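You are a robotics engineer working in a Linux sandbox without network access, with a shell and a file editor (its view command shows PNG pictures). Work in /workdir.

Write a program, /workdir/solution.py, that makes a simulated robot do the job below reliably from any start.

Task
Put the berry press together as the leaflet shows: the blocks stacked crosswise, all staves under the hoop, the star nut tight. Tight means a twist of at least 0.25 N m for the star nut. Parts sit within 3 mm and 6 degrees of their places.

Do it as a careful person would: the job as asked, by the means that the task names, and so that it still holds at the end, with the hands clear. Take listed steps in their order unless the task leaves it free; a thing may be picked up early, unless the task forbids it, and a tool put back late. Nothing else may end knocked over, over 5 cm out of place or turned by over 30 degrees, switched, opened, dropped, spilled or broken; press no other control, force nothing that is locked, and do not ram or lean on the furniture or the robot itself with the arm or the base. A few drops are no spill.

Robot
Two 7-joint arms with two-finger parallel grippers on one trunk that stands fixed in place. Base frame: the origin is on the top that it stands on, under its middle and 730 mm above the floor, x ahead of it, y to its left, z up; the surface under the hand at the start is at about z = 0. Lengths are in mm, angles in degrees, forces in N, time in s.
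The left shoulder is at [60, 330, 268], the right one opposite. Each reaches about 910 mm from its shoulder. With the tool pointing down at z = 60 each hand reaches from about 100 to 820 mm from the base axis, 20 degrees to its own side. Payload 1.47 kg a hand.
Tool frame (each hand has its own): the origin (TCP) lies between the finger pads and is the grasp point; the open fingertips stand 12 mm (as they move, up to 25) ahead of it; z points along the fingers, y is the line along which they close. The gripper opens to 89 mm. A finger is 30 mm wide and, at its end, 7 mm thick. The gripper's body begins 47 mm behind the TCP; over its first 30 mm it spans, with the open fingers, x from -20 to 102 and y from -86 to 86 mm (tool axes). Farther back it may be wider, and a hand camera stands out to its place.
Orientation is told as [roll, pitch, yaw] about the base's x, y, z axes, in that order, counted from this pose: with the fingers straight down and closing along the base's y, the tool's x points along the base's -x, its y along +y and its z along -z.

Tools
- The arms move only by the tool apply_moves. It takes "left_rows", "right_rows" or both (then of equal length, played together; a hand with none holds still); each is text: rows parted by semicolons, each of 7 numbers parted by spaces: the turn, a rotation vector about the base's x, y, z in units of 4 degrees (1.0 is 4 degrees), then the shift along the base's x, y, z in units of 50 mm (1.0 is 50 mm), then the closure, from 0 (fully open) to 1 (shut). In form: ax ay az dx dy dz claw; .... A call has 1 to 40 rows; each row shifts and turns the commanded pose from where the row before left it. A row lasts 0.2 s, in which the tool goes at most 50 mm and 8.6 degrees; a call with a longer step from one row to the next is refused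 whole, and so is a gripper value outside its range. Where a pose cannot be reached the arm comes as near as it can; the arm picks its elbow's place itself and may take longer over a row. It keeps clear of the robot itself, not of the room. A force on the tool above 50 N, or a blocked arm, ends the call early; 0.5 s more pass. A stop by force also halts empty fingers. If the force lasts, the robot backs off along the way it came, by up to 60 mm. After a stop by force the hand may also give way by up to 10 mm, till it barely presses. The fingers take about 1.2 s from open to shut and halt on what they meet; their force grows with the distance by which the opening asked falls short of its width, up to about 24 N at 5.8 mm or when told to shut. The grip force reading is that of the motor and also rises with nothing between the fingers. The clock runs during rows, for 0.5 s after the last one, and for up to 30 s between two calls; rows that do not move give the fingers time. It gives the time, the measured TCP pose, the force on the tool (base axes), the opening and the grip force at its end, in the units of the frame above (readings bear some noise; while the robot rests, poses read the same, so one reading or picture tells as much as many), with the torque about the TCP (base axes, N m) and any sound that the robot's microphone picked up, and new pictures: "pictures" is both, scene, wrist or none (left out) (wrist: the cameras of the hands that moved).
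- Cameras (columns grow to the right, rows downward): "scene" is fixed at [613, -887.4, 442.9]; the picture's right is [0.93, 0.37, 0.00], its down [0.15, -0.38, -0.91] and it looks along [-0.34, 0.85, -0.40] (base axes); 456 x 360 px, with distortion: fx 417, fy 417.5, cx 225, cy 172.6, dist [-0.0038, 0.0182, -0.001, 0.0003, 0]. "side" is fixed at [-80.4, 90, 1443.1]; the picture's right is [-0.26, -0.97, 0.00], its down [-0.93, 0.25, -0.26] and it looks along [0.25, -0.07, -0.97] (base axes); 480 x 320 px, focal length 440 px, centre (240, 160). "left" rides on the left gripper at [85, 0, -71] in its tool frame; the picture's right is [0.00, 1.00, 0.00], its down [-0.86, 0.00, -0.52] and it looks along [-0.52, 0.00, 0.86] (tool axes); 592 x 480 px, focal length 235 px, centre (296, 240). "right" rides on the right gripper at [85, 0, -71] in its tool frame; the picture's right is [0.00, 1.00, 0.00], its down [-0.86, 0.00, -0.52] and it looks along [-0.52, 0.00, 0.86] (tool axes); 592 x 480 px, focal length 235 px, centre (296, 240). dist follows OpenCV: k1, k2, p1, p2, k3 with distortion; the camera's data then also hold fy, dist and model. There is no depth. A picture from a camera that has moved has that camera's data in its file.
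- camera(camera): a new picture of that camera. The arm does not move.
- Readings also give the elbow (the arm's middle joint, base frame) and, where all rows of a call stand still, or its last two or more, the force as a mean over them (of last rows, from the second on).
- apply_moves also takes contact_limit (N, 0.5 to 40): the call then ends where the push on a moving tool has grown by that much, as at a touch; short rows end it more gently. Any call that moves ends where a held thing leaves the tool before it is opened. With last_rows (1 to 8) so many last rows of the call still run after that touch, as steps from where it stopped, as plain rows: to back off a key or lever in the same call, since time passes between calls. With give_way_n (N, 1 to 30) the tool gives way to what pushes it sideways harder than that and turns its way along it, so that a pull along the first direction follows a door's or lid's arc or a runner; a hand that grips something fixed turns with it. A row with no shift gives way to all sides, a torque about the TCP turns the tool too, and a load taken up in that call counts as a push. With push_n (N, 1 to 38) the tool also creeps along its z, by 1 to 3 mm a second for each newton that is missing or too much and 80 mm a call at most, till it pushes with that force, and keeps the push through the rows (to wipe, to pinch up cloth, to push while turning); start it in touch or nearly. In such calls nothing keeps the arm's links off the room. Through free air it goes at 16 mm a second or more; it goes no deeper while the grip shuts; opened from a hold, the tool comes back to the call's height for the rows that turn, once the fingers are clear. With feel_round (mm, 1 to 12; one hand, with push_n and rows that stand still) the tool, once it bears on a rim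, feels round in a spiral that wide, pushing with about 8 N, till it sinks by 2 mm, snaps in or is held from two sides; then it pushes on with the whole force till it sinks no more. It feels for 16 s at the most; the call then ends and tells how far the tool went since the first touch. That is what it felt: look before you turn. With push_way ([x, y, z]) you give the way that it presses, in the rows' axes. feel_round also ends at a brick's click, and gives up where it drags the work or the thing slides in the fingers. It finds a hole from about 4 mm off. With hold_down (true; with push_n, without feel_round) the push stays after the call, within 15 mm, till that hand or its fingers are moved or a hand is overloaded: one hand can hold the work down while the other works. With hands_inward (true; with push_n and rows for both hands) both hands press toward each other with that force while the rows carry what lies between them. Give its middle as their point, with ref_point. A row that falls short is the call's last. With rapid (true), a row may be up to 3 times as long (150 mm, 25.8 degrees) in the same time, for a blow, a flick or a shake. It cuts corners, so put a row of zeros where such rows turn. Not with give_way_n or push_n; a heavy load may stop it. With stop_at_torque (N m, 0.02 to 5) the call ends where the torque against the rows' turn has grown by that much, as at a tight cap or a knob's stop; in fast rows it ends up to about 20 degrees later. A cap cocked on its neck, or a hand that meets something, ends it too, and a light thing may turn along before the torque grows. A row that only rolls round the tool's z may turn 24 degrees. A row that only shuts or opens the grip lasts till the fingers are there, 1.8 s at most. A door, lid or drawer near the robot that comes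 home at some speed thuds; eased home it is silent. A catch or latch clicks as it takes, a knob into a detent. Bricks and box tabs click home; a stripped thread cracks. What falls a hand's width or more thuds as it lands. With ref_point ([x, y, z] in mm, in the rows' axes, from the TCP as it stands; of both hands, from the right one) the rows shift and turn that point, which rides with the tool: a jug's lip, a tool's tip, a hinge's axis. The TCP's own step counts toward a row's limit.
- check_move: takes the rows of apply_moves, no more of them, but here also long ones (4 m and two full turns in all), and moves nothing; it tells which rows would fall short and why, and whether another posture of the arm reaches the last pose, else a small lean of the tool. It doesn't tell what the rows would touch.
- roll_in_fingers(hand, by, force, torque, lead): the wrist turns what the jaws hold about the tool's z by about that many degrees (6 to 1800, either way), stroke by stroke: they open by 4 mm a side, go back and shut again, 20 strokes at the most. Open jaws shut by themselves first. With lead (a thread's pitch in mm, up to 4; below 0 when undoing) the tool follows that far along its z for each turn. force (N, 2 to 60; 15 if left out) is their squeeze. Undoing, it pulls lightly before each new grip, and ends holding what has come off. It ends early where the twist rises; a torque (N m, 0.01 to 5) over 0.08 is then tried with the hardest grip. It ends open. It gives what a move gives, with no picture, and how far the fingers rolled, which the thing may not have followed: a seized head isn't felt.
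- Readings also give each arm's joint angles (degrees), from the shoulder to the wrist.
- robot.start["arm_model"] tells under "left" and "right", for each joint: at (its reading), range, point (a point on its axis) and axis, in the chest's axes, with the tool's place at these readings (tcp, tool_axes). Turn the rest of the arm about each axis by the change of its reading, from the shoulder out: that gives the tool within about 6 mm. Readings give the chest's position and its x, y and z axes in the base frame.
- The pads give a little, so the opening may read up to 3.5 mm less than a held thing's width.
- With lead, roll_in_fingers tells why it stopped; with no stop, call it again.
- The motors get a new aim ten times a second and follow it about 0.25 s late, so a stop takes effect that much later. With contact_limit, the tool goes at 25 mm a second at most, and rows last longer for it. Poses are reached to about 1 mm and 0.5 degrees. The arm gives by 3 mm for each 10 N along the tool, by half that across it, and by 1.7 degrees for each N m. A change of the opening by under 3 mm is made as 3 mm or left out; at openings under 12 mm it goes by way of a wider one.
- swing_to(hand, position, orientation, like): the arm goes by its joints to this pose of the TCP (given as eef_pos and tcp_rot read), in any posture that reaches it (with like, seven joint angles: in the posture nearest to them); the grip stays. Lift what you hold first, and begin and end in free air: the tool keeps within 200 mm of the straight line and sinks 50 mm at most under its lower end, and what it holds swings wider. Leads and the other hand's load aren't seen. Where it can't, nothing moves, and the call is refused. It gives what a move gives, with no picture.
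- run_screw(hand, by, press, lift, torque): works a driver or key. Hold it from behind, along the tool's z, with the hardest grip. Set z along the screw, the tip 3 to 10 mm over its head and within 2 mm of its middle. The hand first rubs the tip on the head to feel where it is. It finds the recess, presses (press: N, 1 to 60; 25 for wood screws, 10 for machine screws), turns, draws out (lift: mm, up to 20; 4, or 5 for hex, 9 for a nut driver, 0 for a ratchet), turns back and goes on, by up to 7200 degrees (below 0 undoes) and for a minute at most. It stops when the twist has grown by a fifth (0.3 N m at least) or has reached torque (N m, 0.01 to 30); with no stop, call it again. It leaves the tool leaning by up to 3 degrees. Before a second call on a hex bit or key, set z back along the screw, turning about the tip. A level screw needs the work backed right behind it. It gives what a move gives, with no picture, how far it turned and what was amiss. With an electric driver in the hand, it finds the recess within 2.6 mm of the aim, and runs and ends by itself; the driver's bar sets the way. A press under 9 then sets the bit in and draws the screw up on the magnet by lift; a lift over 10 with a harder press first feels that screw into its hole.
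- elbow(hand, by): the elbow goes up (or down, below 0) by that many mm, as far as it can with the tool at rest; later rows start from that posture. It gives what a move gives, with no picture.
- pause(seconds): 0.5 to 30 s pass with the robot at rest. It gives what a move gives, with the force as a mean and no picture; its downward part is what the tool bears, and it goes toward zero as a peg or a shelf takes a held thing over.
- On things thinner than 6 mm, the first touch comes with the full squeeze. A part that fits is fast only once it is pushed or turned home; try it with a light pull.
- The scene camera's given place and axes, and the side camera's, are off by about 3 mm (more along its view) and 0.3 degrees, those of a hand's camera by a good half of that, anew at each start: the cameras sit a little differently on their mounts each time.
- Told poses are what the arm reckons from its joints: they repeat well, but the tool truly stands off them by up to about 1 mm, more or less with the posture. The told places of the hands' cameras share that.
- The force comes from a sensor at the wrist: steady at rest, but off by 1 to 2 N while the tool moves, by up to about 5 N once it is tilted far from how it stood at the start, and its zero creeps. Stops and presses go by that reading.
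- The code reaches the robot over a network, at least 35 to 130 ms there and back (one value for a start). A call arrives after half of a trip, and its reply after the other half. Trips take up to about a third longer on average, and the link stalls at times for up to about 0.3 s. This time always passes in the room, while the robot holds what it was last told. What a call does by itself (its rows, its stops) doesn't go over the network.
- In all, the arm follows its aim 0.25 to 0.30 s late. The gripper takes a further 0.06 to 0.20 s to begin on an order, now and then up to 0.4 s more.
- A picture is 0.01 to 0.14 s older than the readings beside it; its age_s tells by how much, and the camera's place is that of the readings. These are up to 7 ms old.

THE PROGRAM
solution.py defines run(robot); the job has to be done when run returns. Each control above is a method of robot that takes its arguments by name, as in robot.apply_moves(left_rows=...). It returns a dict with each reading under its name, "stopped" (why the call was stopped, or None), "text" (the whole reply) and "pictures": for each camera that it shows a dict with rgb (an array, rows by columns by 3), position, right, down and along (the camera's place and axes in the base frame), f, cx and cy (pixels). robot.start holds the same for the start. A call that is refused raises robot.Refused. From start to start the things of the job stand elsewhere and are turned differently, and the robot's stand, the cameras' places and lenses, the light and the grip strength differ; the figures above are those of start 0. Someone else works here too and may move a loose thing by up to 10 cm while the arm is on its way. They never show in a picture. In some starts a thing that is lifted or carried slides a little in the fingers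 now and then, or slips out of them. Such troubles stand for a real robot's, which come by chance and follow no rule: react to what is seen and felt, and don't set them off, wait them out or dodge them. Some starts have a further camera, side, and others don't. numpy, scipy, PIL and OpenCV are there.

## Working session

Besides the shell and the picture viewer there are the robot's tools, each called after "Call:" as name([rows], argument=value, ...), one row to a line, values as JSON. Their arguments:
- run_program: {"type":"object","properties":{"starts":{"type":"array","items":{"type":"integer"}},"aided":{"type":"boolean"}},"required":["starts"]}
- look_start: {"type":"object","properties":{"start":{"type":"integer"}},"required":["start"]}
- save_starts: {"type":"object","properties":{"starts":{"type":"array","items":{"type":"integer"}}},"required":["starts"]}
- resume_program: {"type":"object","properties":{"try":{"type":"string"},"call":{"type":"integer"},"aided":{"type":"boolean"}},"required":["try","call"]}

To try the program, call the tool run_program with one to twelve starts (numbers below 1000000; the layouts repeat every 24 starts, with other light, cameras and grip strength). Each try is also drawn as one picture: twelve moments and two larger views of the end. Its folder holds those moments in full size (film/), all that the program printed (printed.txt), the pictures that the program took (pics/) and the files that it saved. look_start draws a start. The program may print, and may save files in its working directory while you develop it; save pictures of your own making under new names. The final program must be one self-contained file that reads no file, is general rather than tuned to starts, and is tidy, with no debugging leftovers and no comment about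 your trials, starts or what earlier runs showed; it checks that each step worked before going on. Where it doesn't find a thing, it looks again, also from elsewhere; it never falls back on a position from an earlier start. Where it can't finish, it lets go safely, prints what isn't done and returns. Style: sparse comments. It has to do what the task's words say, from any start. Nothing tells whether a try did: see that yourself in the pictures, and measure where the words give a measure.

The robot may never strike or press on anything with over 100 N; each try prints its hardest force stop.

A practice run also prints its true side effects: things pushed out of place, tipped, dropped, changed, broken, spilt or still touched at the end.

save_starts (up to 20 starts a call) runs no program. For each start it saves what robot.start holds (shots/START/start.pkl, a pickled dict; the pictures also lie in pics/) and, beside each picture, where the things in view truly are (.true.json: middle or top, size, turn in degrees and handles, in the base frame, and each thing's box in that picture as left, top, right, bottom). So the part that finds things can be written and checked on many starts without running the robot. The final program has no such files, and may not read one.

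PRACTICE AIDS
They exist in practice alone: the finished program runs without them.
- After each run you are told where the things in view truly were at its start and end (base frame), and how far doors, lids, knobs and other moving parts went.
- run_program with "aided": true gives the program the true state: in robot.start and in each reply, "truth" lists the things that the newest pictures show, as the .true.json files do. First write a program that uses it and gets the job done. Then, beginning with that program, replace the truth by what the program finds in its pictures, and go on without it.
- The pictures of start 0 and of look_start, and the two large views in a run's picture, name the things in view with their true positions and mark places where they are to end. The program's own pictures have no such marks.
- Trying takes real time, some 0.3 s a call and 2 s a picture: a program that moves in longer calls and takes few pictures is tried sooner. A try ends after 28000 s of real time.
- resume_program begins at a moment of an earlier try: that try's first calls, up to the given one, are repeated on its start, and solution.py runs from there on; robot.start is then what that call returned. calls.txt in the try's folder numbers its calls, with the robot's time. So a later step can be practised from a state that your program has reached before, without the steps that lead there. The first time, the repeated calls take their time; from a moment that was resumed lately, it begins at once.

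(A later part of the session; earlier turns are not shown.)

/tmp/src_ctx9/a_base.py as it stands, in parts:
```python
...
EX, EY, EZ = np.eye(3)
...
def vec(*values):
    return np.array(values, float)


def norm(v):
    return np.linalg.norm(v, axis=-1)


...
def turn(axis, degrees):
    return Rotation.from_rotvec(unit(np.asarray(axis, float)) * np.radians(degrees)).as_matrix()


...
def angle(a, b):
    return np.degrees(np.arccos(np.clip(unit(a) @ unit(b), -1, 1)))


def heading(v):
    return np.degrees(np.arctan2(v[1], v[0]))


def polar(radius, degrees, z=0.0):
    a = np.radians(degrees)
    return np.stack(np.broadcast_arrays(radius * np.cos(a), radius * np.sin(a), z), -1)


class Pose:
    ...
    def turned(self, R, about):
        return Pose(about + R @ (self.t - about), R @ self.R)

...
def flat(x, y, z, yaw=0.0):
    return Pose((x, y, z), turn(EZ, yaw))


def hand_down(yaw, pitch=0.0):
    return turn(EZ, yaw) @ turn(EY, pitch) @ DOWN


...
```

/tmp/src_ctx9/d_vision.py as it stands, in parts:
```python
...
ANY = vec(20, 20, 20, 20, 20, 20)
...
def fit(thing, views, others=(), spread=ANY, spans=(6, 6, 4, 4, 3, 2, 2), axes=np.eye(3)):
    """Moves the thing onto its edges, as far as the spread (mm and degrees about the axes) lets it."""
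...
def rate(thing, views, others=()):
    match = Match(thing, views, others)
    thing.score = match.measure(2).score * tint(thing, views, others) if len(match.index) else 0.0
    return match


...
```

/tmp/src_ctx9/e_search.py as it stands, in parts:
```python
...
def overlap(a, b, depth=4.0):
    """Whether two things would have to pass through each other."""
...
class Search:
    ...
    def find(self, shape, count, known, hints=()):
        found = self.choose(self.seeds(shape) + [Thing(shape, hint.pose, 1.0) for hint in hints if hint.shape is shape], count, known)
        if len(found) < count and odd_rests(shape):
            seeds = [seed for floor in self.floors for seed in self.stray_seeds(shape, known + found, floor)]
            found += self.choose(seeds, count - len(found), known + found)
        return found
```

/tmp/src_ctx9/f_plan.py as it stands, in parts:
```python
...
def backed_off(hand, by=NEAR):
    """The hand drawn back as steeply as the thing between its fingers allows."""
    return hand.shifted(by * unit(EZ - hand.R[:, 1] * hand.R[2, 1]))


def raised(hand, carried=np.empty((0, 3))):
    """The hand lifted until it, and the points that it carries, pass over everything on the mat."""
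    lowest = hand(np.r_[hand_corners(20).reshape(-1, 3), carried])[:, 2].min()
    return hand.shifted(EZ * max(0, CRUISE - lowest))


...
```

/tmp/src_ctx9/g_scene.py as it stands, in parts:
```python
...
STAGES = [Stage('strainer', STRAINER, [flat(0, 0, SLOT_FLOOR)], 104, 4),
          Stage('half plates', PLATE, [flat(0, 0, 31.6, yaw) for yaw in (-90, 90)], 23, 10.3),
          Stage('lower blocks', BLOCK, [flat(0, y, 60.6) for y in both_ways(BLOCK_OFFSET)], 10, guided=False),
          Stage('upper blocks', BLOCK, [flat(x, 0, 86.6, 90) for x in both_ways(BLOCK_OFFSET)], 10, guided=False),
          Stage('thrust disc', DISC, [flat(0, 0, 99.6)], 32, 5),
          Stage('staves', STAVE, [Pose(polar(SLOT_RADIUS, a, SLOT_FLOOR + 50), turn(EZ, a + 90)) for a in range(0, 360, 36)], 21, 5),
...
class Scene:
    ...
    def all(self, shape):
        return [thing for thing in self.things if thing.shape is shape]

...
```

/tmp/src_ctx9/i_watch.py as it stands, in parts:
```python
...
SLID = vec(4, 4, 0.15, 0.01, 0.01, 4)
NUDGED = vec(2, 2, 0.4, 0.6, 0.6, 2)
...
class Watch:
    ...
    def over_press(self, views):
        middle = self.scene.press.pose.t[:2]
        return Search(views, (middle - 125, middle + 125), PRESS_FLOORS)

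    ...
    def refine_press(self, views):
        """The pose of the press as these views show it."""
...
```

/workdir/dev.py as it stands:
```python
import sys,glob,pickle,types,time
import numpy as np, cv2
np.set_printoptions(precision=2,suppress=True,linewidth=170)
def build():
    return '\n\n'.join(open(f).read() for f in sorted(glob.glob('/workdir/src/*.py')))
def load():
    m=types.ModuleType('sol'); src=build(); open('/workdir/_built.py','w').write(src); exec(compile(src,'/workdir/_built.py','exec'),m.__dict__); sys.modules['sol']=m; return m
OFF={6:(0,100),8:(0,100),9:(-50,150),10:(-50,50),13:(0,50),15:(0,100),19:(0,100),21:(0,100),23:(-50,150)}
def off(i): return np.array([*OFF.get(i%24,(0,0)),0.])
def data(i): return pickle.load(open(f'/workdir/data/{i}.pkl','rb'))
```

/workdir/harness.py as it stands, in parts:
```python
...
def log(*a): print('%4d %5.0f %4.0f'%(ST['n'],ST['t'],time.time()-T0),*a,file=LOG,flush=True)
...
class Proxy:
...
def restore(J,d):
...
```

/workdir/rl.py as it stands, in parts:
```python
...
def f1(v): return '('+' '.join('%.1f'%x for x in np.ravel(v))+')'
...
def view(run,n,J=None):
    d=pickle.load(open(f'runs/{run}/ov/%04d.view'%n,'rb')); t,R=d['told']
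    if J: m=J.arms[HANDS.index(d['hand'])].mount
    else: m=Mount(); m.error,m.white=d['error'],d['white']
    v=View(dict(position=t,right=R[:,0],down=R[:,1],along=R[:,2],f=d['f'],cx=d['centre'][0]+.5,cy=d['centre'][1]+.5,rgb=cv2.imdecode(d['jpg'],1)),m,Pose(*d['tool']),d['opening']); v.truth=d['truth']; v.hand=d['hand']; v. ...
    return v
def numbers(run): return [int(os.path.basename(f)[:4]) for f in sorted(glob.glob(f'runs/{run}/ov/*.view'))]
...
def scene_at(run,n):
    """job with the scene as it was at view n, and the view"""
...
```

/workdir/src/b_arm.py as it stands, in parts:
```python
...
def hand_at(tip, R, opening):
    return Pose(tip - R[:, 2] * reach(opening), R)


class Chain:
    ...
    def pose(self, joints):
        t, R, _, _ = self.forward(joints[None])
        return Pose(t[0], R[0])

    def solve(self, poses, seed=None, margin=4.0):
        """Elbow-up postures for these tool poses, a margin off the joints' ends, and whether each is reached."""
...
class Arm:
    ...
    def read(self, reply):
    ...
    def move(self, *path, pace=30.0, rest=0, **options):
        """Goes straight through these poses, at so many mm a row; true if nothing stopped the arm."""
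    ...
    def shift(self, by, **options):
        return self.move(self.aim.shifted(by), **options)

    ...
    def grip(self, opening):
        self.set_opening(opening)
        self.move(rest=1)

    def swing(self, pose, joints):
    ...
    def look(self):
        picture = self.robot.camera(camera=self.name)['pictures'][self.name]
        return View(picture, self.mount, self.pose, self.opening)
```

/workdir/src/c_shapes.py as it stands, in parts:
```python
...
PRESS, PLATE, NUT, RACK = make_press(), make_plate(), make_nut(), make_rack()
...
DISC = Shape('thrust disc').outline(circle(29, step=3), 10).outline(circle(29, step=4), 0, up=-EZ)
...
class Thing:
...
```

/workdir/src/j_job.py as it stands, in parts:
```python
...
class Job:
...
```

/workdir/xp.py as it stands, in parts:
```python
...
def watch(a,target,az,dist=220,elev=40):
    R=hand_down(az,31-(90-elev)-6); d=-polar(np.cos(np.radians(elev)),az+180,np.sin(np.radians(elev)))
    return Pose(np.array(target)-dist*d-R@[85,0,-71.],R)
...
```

View /workdir/runs/041_start40/film.png

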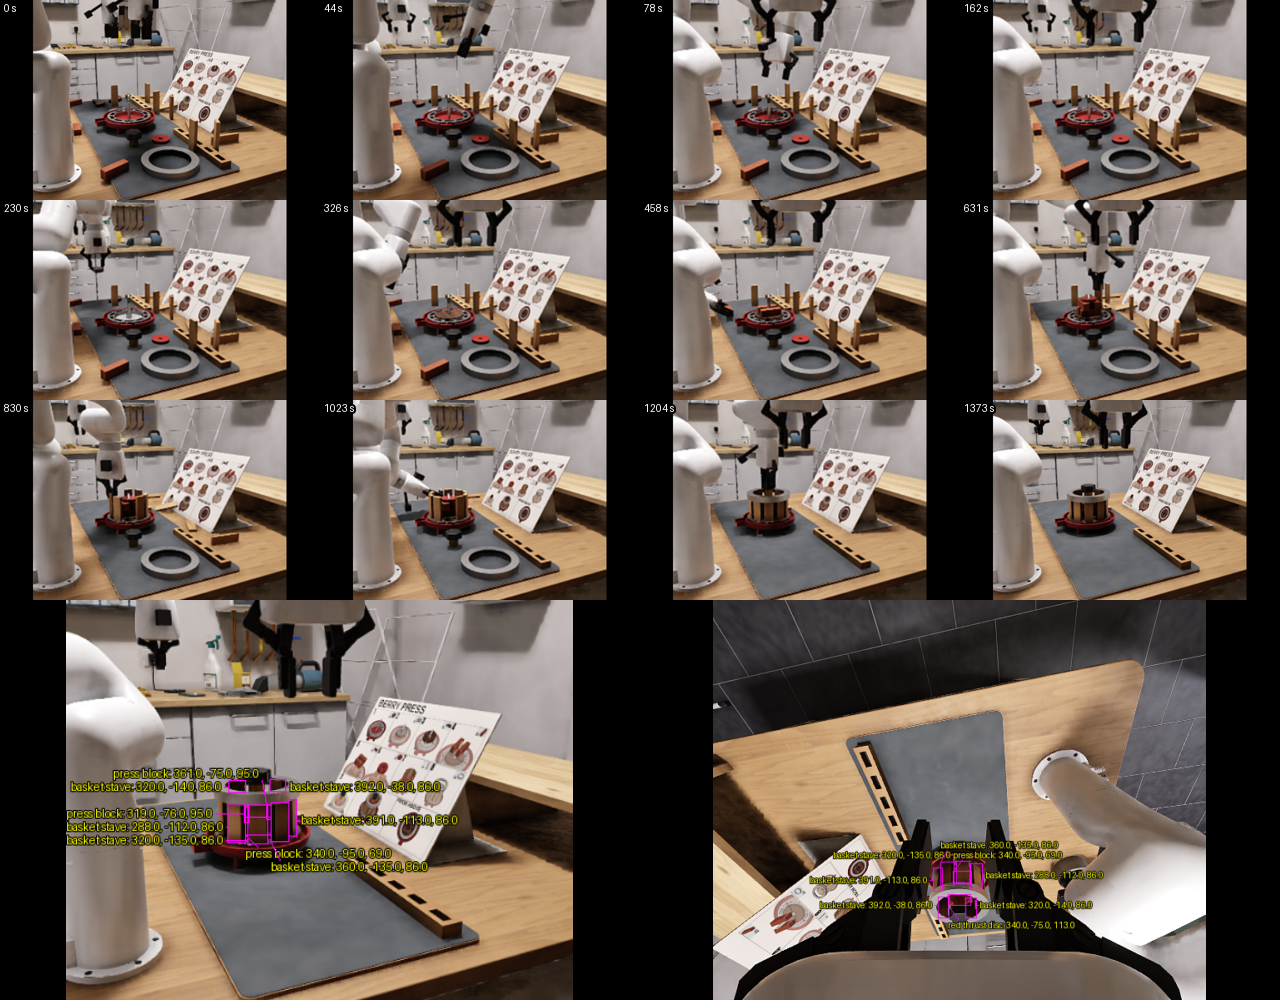

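```bash
cd /workdir && cp solution.py /workdir/fallback_1.py.txt; ls runs/041_start40 runs/041_start40/film | head -40; grep -n roll runs/041_start4?/calls.txt | cut -c1-250
```

```text
runs/041_start40:
calls.txt
film
film.png
pics
printed.txt
solution.py

runs/041_start40/film:
00_0s.png
01_44s.png
02_78s.png
03_162s.png
04_230s.png
05_326s.png
06_458s.png
07_631s.png
08_830s.png
09_1023s.png
10_1204s.png
11_1373s.png
runs/041_start40/calls.txt:701:701 1269.9 s roll_in_fingers
runs/041_start40/calls.txt:702:702 1333.5 s roll_in_fingers
runs/041_start40/calls.txt:703:703 1358.7 s roll_in_fingers
runs/041_start41/calls.txt:606:606 1148.1 s roll_in_fingers
runs/041_start41/calls.txt:607:607 1215.8 s roll_in_fingers
runs/041_start41/calls.txt:608:608 1241.3 s roll_in_fingers
```

```bash
cd /workdir && ./lg 039_start11 540 660 | cut -c1-170; echo; ./lg 039_start20 250 340 | cut -c1-170; cat showv.py
```

```text
 540   749  976    refine block (359.5 -77.2 94.5) y-90.5 t0.2 sc0.52L moved (-1.7 -0.9 0.0) 0.5 ERR(-0.5 -1.2 -0.5) true y-90.0 t0 True
 540   749  976   CHECK block (359.5 -77.2 94.5) y-90.5 t0.2 sc0.52L seated (1.4 0.5) ERR(-0.5 -1.2 -0.5) true y-90.0 t0 
 540   749  977 PLAN thrust disc 0.1s thrust disc (378.3 -273.3 12.8) y-0.0 t0.0 sc0.88L right final to (339.7 -76.5 112.6) gap 11.5 7.2 cost 0.8 0.0 0.5 w 58 op 80 70 ti
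 547   758  986    refine thrust disc (378.7 -273.0 12.8) y-150.0 t0.0 sc0.82L moved (0.4 0.3 -0.0) 0.0 ERR(-0.3 -1.0 -0.2) true y-101.0 t0 
 553   770 1007 INJECT drop thrust disc share 0.07 (339.4 -76.4 172.7)
 556   774 1011 TROUBLE injected drop
 557   775 1012 FIND [array([339.36, -76.45, 172.69]), array([327.69, -76.48,  75.65]), array([339.36, -76.45, 172.69])]
 596   812 1058 AUDIT 5
 596   812 1058    refine block (360.0 -78.2 94.5) y-89.7 t0.2 sc0.39L moved (0.6 -0.7 -0.0) 0.9 ERR(0.0 -2.2 -0.5) true y-90.0 t0 True
 596   812 1058    refine block (319.0 -77.3 94.9) y-90.9 t0.1 sc0.39L moved (0.1 -0.2 -0.0) 0.4 ERR(-1.0 -2.3 -0.1) true y-90.0 t0 True

 250   368  421    refine half plate (312.4 -79.7 56.2) y105.0 t21.0 sc0.64 moved (0.1 -1.6 -0.2) 0.5 ERR(-1.6 -1.7 -0.8) true y105.0 t22 
 253   374  433 TROUBLE could not make out or take hold of: half plate
 253   374  433 FIND [array([312.42, -79.73,  56.19])]
 278   406  461   GONE ['half plate (312.4 -79.7 56.2) y105.0 t21.0 sc0.64']
 293   423  478 AUDIT 5
 293   423  478    refine half plate (365.5 -75.2 48.2) y-88.9 t0.1 sc0.63L moved (0.8 -0.6 -0.0) 1.3 ERR(-1.5 -0.2 0.2) true y-89.0 t0 True
 293   423  479      half plate (311.2 -76.1 51.1) y92.4 t7.2 sc0.63 LOOSE ERR(-2.8 -1.1 3.1) true y93.0 t0 
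 293   423  479 SURVEY  ['(0.2 2.1 -1.8 1.0 -0.3 1.5)', '(-1.2 2.3 -2.4 -0.2 0.2 1.6)'] missing []
 293   423  479      half plate (311.2 -76.1 51.1) y92.4 t7.2 sc0.63 ERR(-2.8 -1.1 3.1) true y93.0 t0
 293   423  487 PLAN failed half plates could not make out or take hold of: half plate
 293   423  487 TROUBLE could not make out or take hold of: half plate
 293   423  487 FIND [array([311.22, -76.07,  51.09])]
 331   463  522 AUDIT 5
 331   463  522    refine half plate (365.6 -75.4 48.2) y-89.2 t0.1 sc0.63L moved (0.3 0.1 0.0) 0.3 ERR(-1.4 -0.4 0.2) true y-89.0 t0 True
 331   463  522    refine half plate (311.0 -76.2 51.2) y92.2 t7.2 sc0.63 moved (-0.2 -0.2 0.1) 0.2 ERR(-3.0 -1.2 3.2) true y93.0 t0 True
 331   463  522      half plate (311.0 -76.2 51.2) y92.2 t7.2 sc0.63 LOOSE ERR(-3.0 -1.2 3.2) true y93.0 t0 
 331   463  522 SURVEY  ['(0.2 2.1 -1.8 1.0 -0.3 1.5)', '(-1.2 2.3 -2.4 -0.2 0.2 1.6)'] missing []
 331   463  529 PLAN failed half plates could not make out or take hold of: half plate
 331   463  529 TROUBLE could not make out or take hold of: half plate
 331   463  529 FIND [array([311.04, -76.19,  51.2 ])]
# showv.py RUN OUT n1 n2 ... : montage of the views at or before these call numbers
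import sys
from rl import *
run,out=sys.argv[1:3]; N=numbers(run); ims=[]
for a in sys.argv[3:]:
    n=max(k for k in N if k<=int(a)); d=pickle.load(open(f'runs/{run}/ov/%04d.view'%n,'rb')); im=cv2.imdecode(d['jpg'],1)[...,::-1].copy()
    im=cv2.resize(im[60:380,136:456],None,fx=1.5,fy=1.5,interpolation=cv2.INTER_CUBIC); cv2.putText(im,str(n),(5,20),0,.6,(0,255,0),2); ims.append(im)
while len(ims)%3: ims.append(ims[0]*0)
cv2.imwrite(out,np.vstack([np.hstack(ims[i:i+3]) for i in range(0,len(ims),3)]))
```

```bash
cd /workdir && cat > t_audit.py <<'E'
from rl import *
def aud(run,n):
    J,arm,v=scene_at(run,n); N=[k for k in numbers(run) if k<=n][-5:]
    return J,[view(run,k,J) for k in N]
if __name__=='__main__':
    J,V=aud('039_start11',596)
    sc=J.scene; P=J.watch.refine_press(V)
    t=Thing(DISC,P@STAGES[4].seats[0]); rate(t,V,sc.things); print(t.score)
    for sp in (SLID,NUDGED,ANY):
        t=Thing(DISC,P@STAGES[4].seats[0]); fit(t,V,sc.things,sp); print(t.score,f1(t.middle))
    print([k for k in V[-1].truth if 'disc' in k['name']])
    for v in V:
        t=Thing(DISC,P@STAGES[4].seats[0]); rate(t,[v],sc.things); print(v.n,t.score)
    J,V=aud('039_start20',293)
    sc=J.scene; P=J.watch.refine_press(V)
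    for s in STAGES[1].seats:
      for sp in (SLID,NUDGED,ANY):
        t=Thing(PLATE,P@s); fit(t,V,[k for k in sc.things if norm(k.middle-t.middle)>20 or k.shape is not PLATE],sp); print(t.score,f1(t.middle),angle(t.pose.R[:,2],EZ))
E
python t_audit.py; python showv.py 039_start11 /tmp/a.png 582 586 590 593 596
```

```text
0.49478744837804095
0.6984589390539651 (340.4 -77.4 112.5)
0.7029092659567282 (340.4 -77.4 112.1)
0.6981362134163324 (340.4 -77.4 111.9)
[{'name': 'red thrust disc', 'centre': [341.0, -76.0, 113.0], 'size': [58.0, 58.0, 10.0], 'yaw': -89.0, 'tilt': 0, 'foot_top_z': [108.0, 118.0]}]
584 0.42468292397542495
587 0.36543857662006446
590 0.35557579201358497
593 0.5805255842076201
596 0.45299693707862526
0.6354682953569172 (365.6 -75.1 48.1) 0.12385165012883256
0.639468379163572 (365.7 -75.1 48.3) 0.26406429872836834
0.6352084044013862 (366.0 -75.2 49.7) 2.369532234610443
0.6233034145693288 (312.2 -74.7 48.0) 0.12373857132901056
0.627860556316997 (312.2 -74.7 48.1) 0.2863762308171944
0.624017159142711 (311.7 -74.9 49.1) 4.299784720021558
```

View /tmp/a.png

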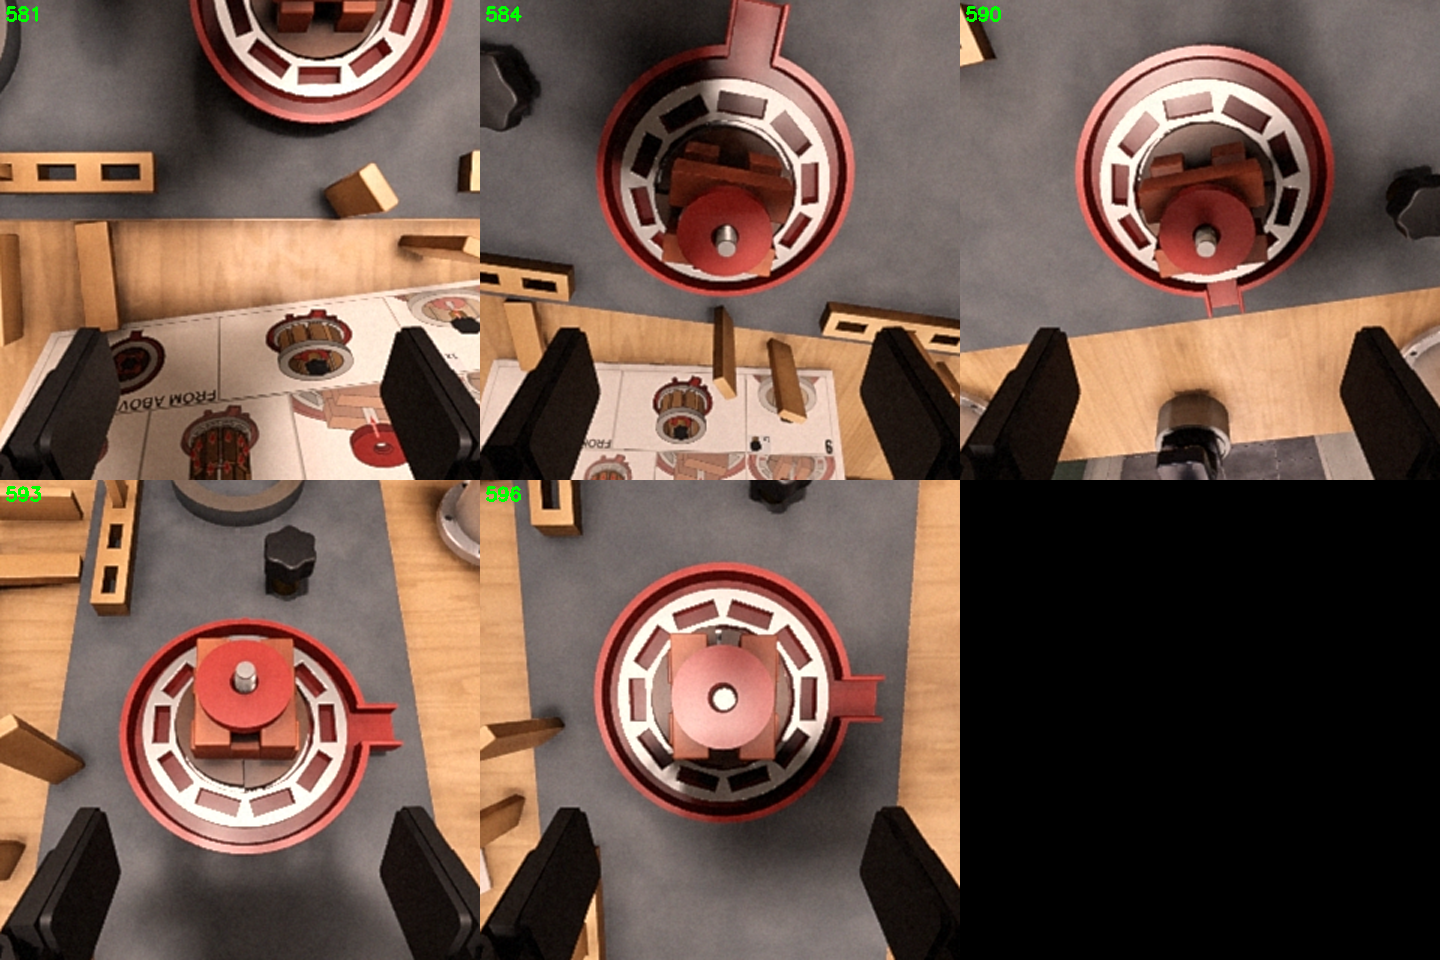

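```bash
cd /workdir && ./lg 039_start11 596 900 | cut -c1-170 | head -30; cat > /tmp/t.py <<'E'
from t_audit import *
J,V=aud('039_start11',596)
sc=J.scene; print([(t.shape.name,f1(t.middle)) for t in sc.all(DISC)])
s=J.watch.over_press(V)
seeds=s.seeds(DISC)
for t in sorted(seeds,key=lambda t:-t.score)[:25]: print(f1(t.middle),'%.2f'%t.score,[o.shape.name for o in sc.things if overlap(t,o,6)])
print([(f1(t.middle),t.score) for t in s.find(DISC,1,sc.things)])
E
PYTHONPATH=. python /tmp/t.py
```

```text
 596   812 1058 AUDIT 5
 596   812 1058    refine block (360.0 -78.2 94.5) y-89.7 t0.2 sc0.39L moved (0.6 -0.7 -0.0) 0.9 ERR(0.0 -2.2 -0.5) true y-90.0 t0 True
 596   812 1058    refine block (319.0 -77.3 94.9) y-90.9 t0.1 sc0.39L moved (0.1 -0.2 -0.0) 0.4 ERR(-1.0 -2.3 -0.1) true y-90.0 t0 True
 755   964 1258 SURVEY  ['(0.5 -0.1 -1.6 1.3 -0.9 0.4)', '(-2.8 0.8 -0.8 0.2 -1.7 2.2)'] missing [('thrust disc', 1)]
 755   964 1258      stave (469.5 138.1 57.7) y-88.7 t179.2 sc0.64 ERR(-0.5 -0.9 -0.3) true y-90.0 t0
 755   964 1258      stave (535.2 339.1 49.9) y59.2 t180.0 sc0.65L ERR(-0.8 -0.9 -0.1) true y-118.0 t0
 755   964 1258      stave (540.6 235.2 50.0) y-173.6 t0.0 sc0.62L ERR(-1.4 0.2 -0.0) true y-173.0 t0
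 755   964 1258      star nut (296.4 -245.1 31.6) y29.6 t0.0 sc0.48L 
 755   964 1258 PLAN failed thrust disc could not make out or take hold of: a part
 755   964 1258 TROUBLE could not make out or take hold of: a part
 755   964 1258 FIND []
 826  1034 1341 AUDIT 5
 826  1034 1341    refine block (360.2 -78.1 94.4) y-89.7 t0.2 sc0.38L moved (0.3 0.1 -0.0) 0.1 ERR(0.2 -2.1 -0.6) true y-90.0 t0 True
 826  1034 1341    refine block (319.3 -77.2 94.8) y-90.9 t0.1 sc0.39L moved (0.3 0.0 -0.0) 0.0 ERR(-0.7 -2.2 -0.2) true y-90.0 t0 TrueTraceback (most recent call last):
  File "/tmp/t.py", line 1, in <module>
    from t_audit import *
  File "/workdir/t_audit.py", line 1, in <module>
    from rl import *
  File "/workdir/rl.py", line 1, in <module>
    from vt import *
  File "/workdir/vt.py", line 1, in <module>
    import dev,pickle,time,cv2,numpy as np
  File "/workdir/dev.py", line 2, in <module>
    import numpy as np, cv2
ModuleNotFoundError: No module named 'cv2'
```

```bash
cd /workdir && cp /tmp/t.py t_tmp.py && python t_tmp.py
```

```text
[]
(339.7 -76.5 116.0) 0.54 ['base']
(339.7 -76.5 108.0) 0.53 []
(339.7 -81.5 92.0) 0.31 ['block', 'block']
(357.2 -66.5 92.0) 0.30 ['block']
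(384.7 -29.0 43.0) 0.30 ['half plate']
(359.7 -64.0 84.0) 0.29 ['block']
(384.7 -29.0 46.0) 0.29 ['half plate']
(369.7 -21.5 46.0) 0.29 ['base', 'half plate']
(369.7 -21.5 43.0) 0.29 ['base', 'half plate']
(349.7 -59.0 66.0) 0.28 ['base', 'block']
(352.2 -51.5 54.0) 0.28 ['half plate', 'strainer', 'half plate']
(337.2 -79.0 84.0) 0.28 ['block', 'block']
(349.7 -11.5 46.0) 0.28 ['base', 'half plate']
(347.2 -59.0 84.0) 0.28 ['block', 'block']
(349.7 -51.5 58.0) 0.28 ['block']
(349.7 -11.5 43.0) 0.28 ['base', 'half plate']
(384.7 -31.5 54.0) 0.28 ['half plate']
(404.7 -64.0 43.0) 0.27 ['base', 'half plate']
(397.2 -49.0 43.0) 0.27 ['half plate']
(339.7 -54.0 54.0) 0.27 ['half plate', 'strainer', 'half plate']
(387.2 -29.0 35.0) 0.27 ['base']
(404.7 -66.5 46.0) 0.27 ['base', 'half plate']
(337.2 -94.0 92.0) 0.27 ['block', 'block']
(354.7 -71.5 108.0) 0.27 []
(317.2 -121.5 46.0) 0.27 ['base', 'half plate']
[]
```

```bash
cd /workdir && ls -d runs/04* runs/039*; cat runs/040*/solution.py; head -5 runs/040*/log.txt
```

```text
runs/039_start0
runs/039_start11
runs/039_start12
runs/039_start20
runs/040_start12
runs/041_start40
runs/041_start41
exec(open('/workdir/harness.py').read())
def run(robot):
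    robot=Proxy(robot); d=pickle.load(open('/workdir/runs/039_start12/ov/0239_plan.state','rb')); robot.start={**d['start'],**robot.start}
    J=Job(robot); restore(J,d); arm=J.arms[1]; P=vec(340,-75,0)
    def truth():
        arm.look(); L=sorted([k for k in ST['truth'] if 'plate' in k['name'] or 'strainer' in k['name']],key=lambda k:-k['centre'][0])
        log('TRUTH',[(k['centre'],k['yaw']) for k in L]); k=L[0]
        return flat(*(vec(*k['centre'])-polar(26,k['yaw']+90))[:2],39.6,k['yaw'])
    first=True
    for name,op,push,deg,sh,tilt,side in (('flat5',28,5,12,0,0,0),('flat12',28,12,-12,0,0,0),('shut5',0,5,12,0,0,0),('shut12',0,12,-12,0,0,0),('corner',28,5,12,0,15,0),('flat3',28,2.5,-12,0,0,0),('shift',28,5,0,5,0,0),('shift',28,5,0,-5,0,0)):
        pl=truth()
        R=hand_down(heading(pl.R[:,0])-90,-tilt)
        hand=hand_at(pl(vec(0,31+tilt/3,19+15*np.sin(np.radians(tilt)))),R,op)
        arm.grip(op)
        if first: top=raised(backed_off(hand)); arm.swing(top,arm.chain.solve([top])[0][0]); first=False
        arm.move(backed_off(hand),hand,contact_limit=4,pace=8)
        arm.shift(-9*EZ,pace=1.3,contact_limit=3); a=arm.aim
        log('TEST',name,deg,sh)
        arm.move(*(a.turned(turn(EZ,deg*s),P).shifted(EY*sh*s) for s in np.linspace(0,1,7)),pace=2,push_n=push)
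        arm.shift(10*EZ,pace=5); arm.aim=arm.pose; arm.shift(45*EZ); arm.aim=arm.pose
    truth()
   1     0  254 TRUTH [([367.0, -71.0, 48.0], -86.0), ([339.0, -75.0, 46.0], 129.0), ([314.0, -75.0, 48.0], 90.0)]
   2   329  256       . apply r (340.5 -23.2 220.3) (0.1 23.2 90.1) F (-0.4 0.3 -0.6) op 28.4 j7 108 
   3   331  258       . swing r (371.6 -70.3 192.7) (-0.2 -0.3 -176.2) F (0.3 -0.1 -0.1) op 28.4 j7 35 
   4   336  263       . apply r (372.1 -70.5 83.6) (0.2 -0.1 -175.8) F (-0.2 0.0 0.1) op 28.4 j7 36 
   5   337  267       . apply r (371.4 -70.7 81.4) (0.2 0.0 -175.8) F (-0.1 -0.1 0.5) op 28.4 j7 36 stopped in row 4 (right hand): TOUCH
```

```bash
cd /workdir && cat > solution.py <<'E'
exec(open('/workdir/harness.py').read())
def run(robot):
    robot=Proxy(robot); d=pickle.load(open('/workdir/runs/039_start12/ov/0239_plan.state','rb')); robot.start={**d['start'],**robot.start}
    J=Job(robot); restore(J,d); arm=J.arms[1]; P=vec(340,-75,0)
    def truth():
        arm.look(); L=sorted([k for k in ST['truth'] if 'plate' in k['name'] or 'strainer' in k['name']],key=lambda k:-k['centre'][0])
        log('TRUTH',[(k['centre'],k['yaw'],k['tilt']) for k in L]); k=L[0]
        return flat(*(vec(*k['centre'])-polar(26,k['yaw']+90))[:2],39.6,k['yaw'])
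    first=True
    for name,y,deg,lift in (('turn',43.5,12,0),('turn',43.5,-12,0),('turn',45,12,0),('turn',42.5,-12,0),('lift',43.5,0,25),('lift',45,0,25)):
        pl=truth()
        R=hand_down(heading(pl.R[:,0])+90,0)
        hand=hand_at(pl(vec(0,y,12.5)),R,85)
        arm.grip(89)
        if first: top=raised(backed_off(hand)); arm.swing(top,arm.chain.solve([top])[0][0]); first=False
        arm.move(backed_off(hand),backed_off(hand,10),hand,contact_limit=4,pace=(8,8,2))
        arm.grip(0); a=arm.aim
        log('TEST',name,y,deg,lift)
        if deg: arm.move(*(a.turned(turn(EZ,deg*s),P) for s in np.linspace(0,1,7)),pace=2,rest=2)
        if lift:
            arm.shift(lift*EZ,pace=4,rest=4); truth(); arm.shift(-lift*EZ,pace=2,contact_limit=4)
        arm.grip(89)
        arm.shift(10*EZ,pace=5); arm.shift(45*EZ)
    truth()
E
```

```text
(no output)
```

Call:
resume_program(try="039_start12", call=239, aided=true)

```text
start 12: the program ran to its end; ended at 432 s after 54 calls; force stops 0; side effects: none; picture: runs/042_start12/film.png
truly, at the start (base frame, mm): round strainer middle [360.0, 110.0, 18.0], turned -90.0 degrees; half pressing plate middle [391.0, 260.0, 16.0], turned -90.0 degrees; half pressing plate middle [306.0, 260.0, 16.0], turned -90.0 degrees; press block middle [67.0, 195.0, 13.0], turned -15.0 degrees; press block middle [182.0, 105.0, 21.0], turned -62.0 degrees; press block middle [120.0, -158.0, 13.0], turned -155.0 degrees; press block middle [249.0, -309.0, 21.0], turned -173.0 degrees; red thrust disc middle [390.0, -245.0, 13.0], turned -90.0 degrees; basket stave middle [506.0, 133.0, 58.0], turned -80.0 degrees; basket stave middle [561.0, 7.0, 14.0], turned 94.0 degrees; basket stave middle [470.0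, 193.0, 58.0], turned -90.0 degrees; basket stave middle [506.0, 315.0, 58.0], turned -158.0 degrees; basket stave middle [543.0, 255.0, 50.0], turned 115.0 degrees; basket stave middle [459.0, -53.0, 58.0], turned -95.0 degrees; basket stave middle [501.0, -136.0, 58.0], turned 100.0 degrees; basket stave middle [470.0, -343.0, 58.0], turned -90.0 degrees
truly, at the end (base frame, mm): round strainer middle [331.0, -75.0, 46.0], turned 172.0 degrees; half pressing plate middle [307.0, -89.0, 48.0], turned 117.0 degrees; half pressing plate middle [354.0, -63.0, 48.0], turned -61.0 degrees; press block middle [67.0, 195.0, 13.0], turned -15.0 degrees; press block middle [182.0, 105.0, 21.0], turned -62.0 degrees; press block middle [120.0, -158.0, 13.0], turned -155.0 degrees; press block middle [249.0, -309.0, 21.0], turned -173.0 degrees; red thrust disc middle [390.0, -245.0, 13.0], turned -90.0 degrees; basket stave middle [506.0, 133.0, 58.0], turned -80.0 degrees; basket stave middle [560.0, 7.0, 14.0], turned 95.0 degrees; basket stave middle [470.0, 193.0, 58.0], turned -90.0 degrees; basket stave middle [506.0, 315.0, 58.0], turned -158.0 degrees; basket stave middle [543.0, 255.0, 50.0], turned 115.0 degrees; basket stave middle [459.0, -53.0, 58.0], turned -95.0 degrees; basket stave middle [501.0, -136.0, 58.0], turned 100.0 degrees; basket stave middle [470.0, -343.0, 58.0], turned -90.0 degrees
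```

```bash
cd /workdir; cut -c1-170 runs/042*/log.txt
```

```text
   1     0    0 TRUTH [([367.0, -71.0, 48.0], -86.0, 0), ([339.0, -75.0, 46.0], 129.0, 0), ([314.0, -75.0, 48.0], 90.0, 0)]
   2   328    1       . apply r (340.5 -22.9 220.4) (0.1 23.3 90.1) F (-0.4 0.3 -0.7) op 88.4 j7 108 
   3   333    5       . swing r (384.6 -69.7 193.4) (0.2 -0.1 3.9) F (0.0 0.0 0.0) op 88.4 j7 -146 
   4   340    9       . apply r (384.4 -69.6 66.1) (0.2 0.0 3.9) F (-0.1 -0.1 0.1) op 88.4 j7 -145 
   5   342   19       . apply r (392.6 -69.9 74.4) (0.0 -1.0 3.9) F (6.8 -6.5 15.1) op 55.6 j7 -144 
   5   342   19 TEST turn 43.5 12 0
   6   345   36       . apply r (392.1 -60.2 77.0) (0.0 -1.3 15.7) F (9.0 -5.0 16.5) op 0.0 j7 -155 
   7   348   42       . apply r (392.0 -60.2 77.0) (0.0 -1.3 15.7) F (0.1 0.0 0.0) op 88.7 j7 -155 
   8   349   43       . apply r (382.5 -60.2 76.2) (0.0 -0.1 16.1) F (-0.1 -0.2 0.1) op 88.7 j7 -155 
   9   350   43       . apply r (382.1 -60.3 121.1) (0.0 -0.1 16.1) F (0.0 0.0 0.2) op 88.7 j7 -156 
  10   350   44 TRUTH [([343.0, -54.0, 48.0], -34.0, 0), ([331.0, -74.0, 46.0], 169.0, 0), ([315.0, -96.0, 48.0], 147.0, 0)]
  11   351   44       . apply r (382.2 -60.5 121.1) (0.0 0.0 16.1) F (0.0 -0.1 0.2) op 88.7 j7 -156 
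  12   358   49       . apply r (353.1 -39.0 65.4) (0.0 0.1 55.9) F (0.1 0.0 0.2) op 88.7 j7 -158 
  13   360   55       . apply r (355.6 -35.4 69.5) (0.1 -0.7 56.2) F (0.5 4.1 11.0) op 74.5 j7 -159 
  13   360   55 TEST turn 43.5 -12 0
  14   365   77       . apply r (370.2 -34.8 75.6) (0.1 -1.8 44.5) F (14.4 10.4 12.4) op 45.6 j7 -150 
  15   369   88       . apply r (374.4 -30.8 78.9) (0.1 -2.9 44.2) F (0.0 -0.3 0.2) op 88.7 j7 -150 
  16   370   88       . apply r (360.4 -42.3 75.4) (0.0 -0.1 44.1) F (0.1 0.0 0.1) op 88.7 j7 -150 
  17   371   89       . apply r (359.6 -42.9 120.8) (0.1 -0.2 44.1) F (0.1 0.0 -0.1) op 88.7 j7 -153 
  18   371   90 TRUTH [([339.0, -53.0, 48.0], -24.0, 0), ([331.0, -74.0, 46.0], 178.0, 0), ([318.0, -99.0, 48.0], 155.0, 0)]
  19   371   90       . apply r (359.7 -43.0 120.5) (0.1 -0.1 44.1) F (0.0 -0.1 0.0) op 88.7 j7 -153 
  20   376   93       . apply r (347.5 -35.3 66.0) (0.1 -0.1 65.9) F (0.0 -0.1 0.1) op 88.7 j7 -164 
  21   378   98       . apply r (348.5 -31.6 69.8) (0.0 -0.7 66.2) F (1.7 3.6 8.1) op 74.0 j7 -164 
  21   378   98 TEST turn 45 12 0
  22   381  114       . apply r (341.5 -24.6 73.2) (0.1 -1.7 78.1) F (4.1 18.3 5.7) op 62.1 j7 -172 
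  23   384  124       . apply r (342.2 -21.5 74.2) (0.2 -2.4 78.3) F (0.0 -0.1 0.3) op 88.7 j7 -172 
  24   385  125       . apply r (339.0 -34.7 76.1) (0.0 0.0 78.1) F (0.2 0.1 -0.3) op 88.7 j7 -172 
  25   386  125       . apply r (339.1 -34.8 121.1) (0.0 -0.1 78.1) F (0.1 -0.1 -0.1) op 88.7 j7 -172 
  26   386  126 TRUTH [([342.0, -54.0, 48.0], -25.0, 0), ([331.0, -75.0, 46.0], 179.0, 0), ([319.0, -100.0, 48.0], 157.0, 0)]
  27   387  127       . apply r (339.1 -34.8 120.7) (0.0 0.0 78.1) F (0.1 -0.2 0.1) op 88.7 j7 -172 
  28   391  129       . apply r (349.4 -39.3 65.6) (0.0 0.1 65.3) F (0.0 -0.1 0.2) op 88.7 j7 -159 
  29   393  135       . apply r (350.2 -35.4 68.8) (0.1 -0.3 65.2) F (1.4 5.4 3.6) op 77.5 j7 -159 
  29   393  135 TEST turn 42.5 -12 0
  30   397  151       . apply r (358.6 -37.3 69.9) (0.1 -0.4 52.9) F (2.8 6.1 5.6) op 74.0 j7 -149 
  31   400  161       . apply r (361.1 -34.9 71.8) (0.1 -0.9 52.8) F (0.1 -0.1 0.0) op 88.4 j7 -149 
  32   400  161       . apply r (356.5 -41.7 75.5) (0.0 -0.2 52.8) F (-0.1 -0.1 -0.2) op 88.4 j7 -150 
  33   402  162       . apply r (356.9 -41.5 121.2) (0.0 -0.3 52.8) F (0.2 -0.1 0.5) op 88.4 j7 -152 
  34   402  163 TRUTH [([345.0, -56.0, 48.0], -36.0, 0), ([331.0, -75.0, 46.0], 175.0, 0), ([316.0, -98.0, 48.0], 145.0, 0)]
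  35   402  163       . apply r (356.7 -41.4 120.9) (0.0 -0.2 52.8) F (0.1 -0.1 -0.1) op 88.4 j7 -152 
  36   406  165       . apply r (355.3 -41.8 66.2) (0.0 -0.2 54.1) F (0.1 0.2 0.1) op 88.4 j7 -150 
  37   408  171       . apply r (358.0 -38.3 69.4) (0.0 -0.7 54.0) F (3.0 4.9 5.8) op 75.7 j7 -150 
  37   408  171 TEST lift 43.5 0 25
  38   411  186       . apply r (361.3 -33.3 100.6) (0.2 -1.5 53.9) F (7.3 14.5 11.6) op 34.3 j7 -152 
  39   411  187 TRUTH [([346.0, -58.0, 61.0], -40.0, 36), ([331.0, -75.0, 46.0], 174.0, 0), ([314.0, -98.0, 48.0], 141.0, 0)]
  40   412  192       . apply r (362.3 -30.1 102.9) (0.3 -1.8 53.8) F (1.3 2.8 2.2) op 0.9 j7 -152 stopped in row 2 (right hand): TOUCH
  41   414  198       . apply r (361.6 -31.6 101.4) (0.4 -1.8 53.9) F (-0.3 0.1 0.3) op 88.7 j7 -152 
  42   415  199       . apply r (361.6 -31.9 111.5) (0.4 -1.8 53.9) F (0.0 -0.1 0.1) op 88.7 j7 -152 
  43   416  199       . apply r (361.8 -32.1 157.1) (0.4 -1.9 53.9) F (0.0 0.1 0.4) op 88.7 j7 -154 
  44   416  200 TRUTH [([351.0, -57.0, 48.0], -48.0, 0), ([331.0, -75.0, 46.0], 174.0, 0), ([312.0, -95.0, 48.0], 133.0, 0)]
  45   417  200       . apply r (361.7 -32.0 156.7) (0.4 -1.8 53.9) F (-0.1 0.1 0.2) op 88.7 j7 -154 
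  46   422  204       . apply r (364.6 -45.6 64.7) (0.0 0.2 42.4) F (-0.1 0.0 0.4) op 88.7 j7 -141 
  47   424  212       . apply r (365.7 -43.5 70.0) (0.1 -0.4 42.2) F (0.4 1.3 10.5) op 73.6 j7 -141 
  47   424  212 TEST lift 45 0 25
  48   426  226       . apply r (371.2 -37.8 98.9) (0.2 -1.7 42.1) F (10.8 14.8 9.6) op 23.6 j7 -143 
  49   426  227 TRUTH [([351.0, -64.0, 60.0], -61.0, 31), ([331.0, -75.0, 46.0], 172.0, 0), ([308.0, -90.0, 48.0], 119.0, 0)]
  50   428  231       . apply r (372.8 -36.6 97.8) (0.4 -2.0 41.8) F (0.0 0.0 0.3) op 0.9 j7 -142 stopped in row 3 (right hand): TOUCH
  51   430  232       . apply r (372.9 -36.8 98.3) (0.4 -1.9 41.8) F (0.0 0.1 0.2) op 88.7 j7 -142 
  52   431  233       . apply r (373.1 -36.9 108.7) (0.4 -1.9 41.8) F (0.1 0.0 0.0) op 88.7 j7 -143 
  53   432  234       . apply r (372.5 -37.0 153.5) (0.4 -1.9 41.8) F (-0.1 0.4 0.2) op 88.7 j7 -145 
  54   432  234 TRUTH [([354.0, -63.0, 48.0], -61.0, 0), ([331.0, -75.0, 46.0], 172.0, 0), ([307.0, -89.0, 48.0], 117.0, 0)]
```

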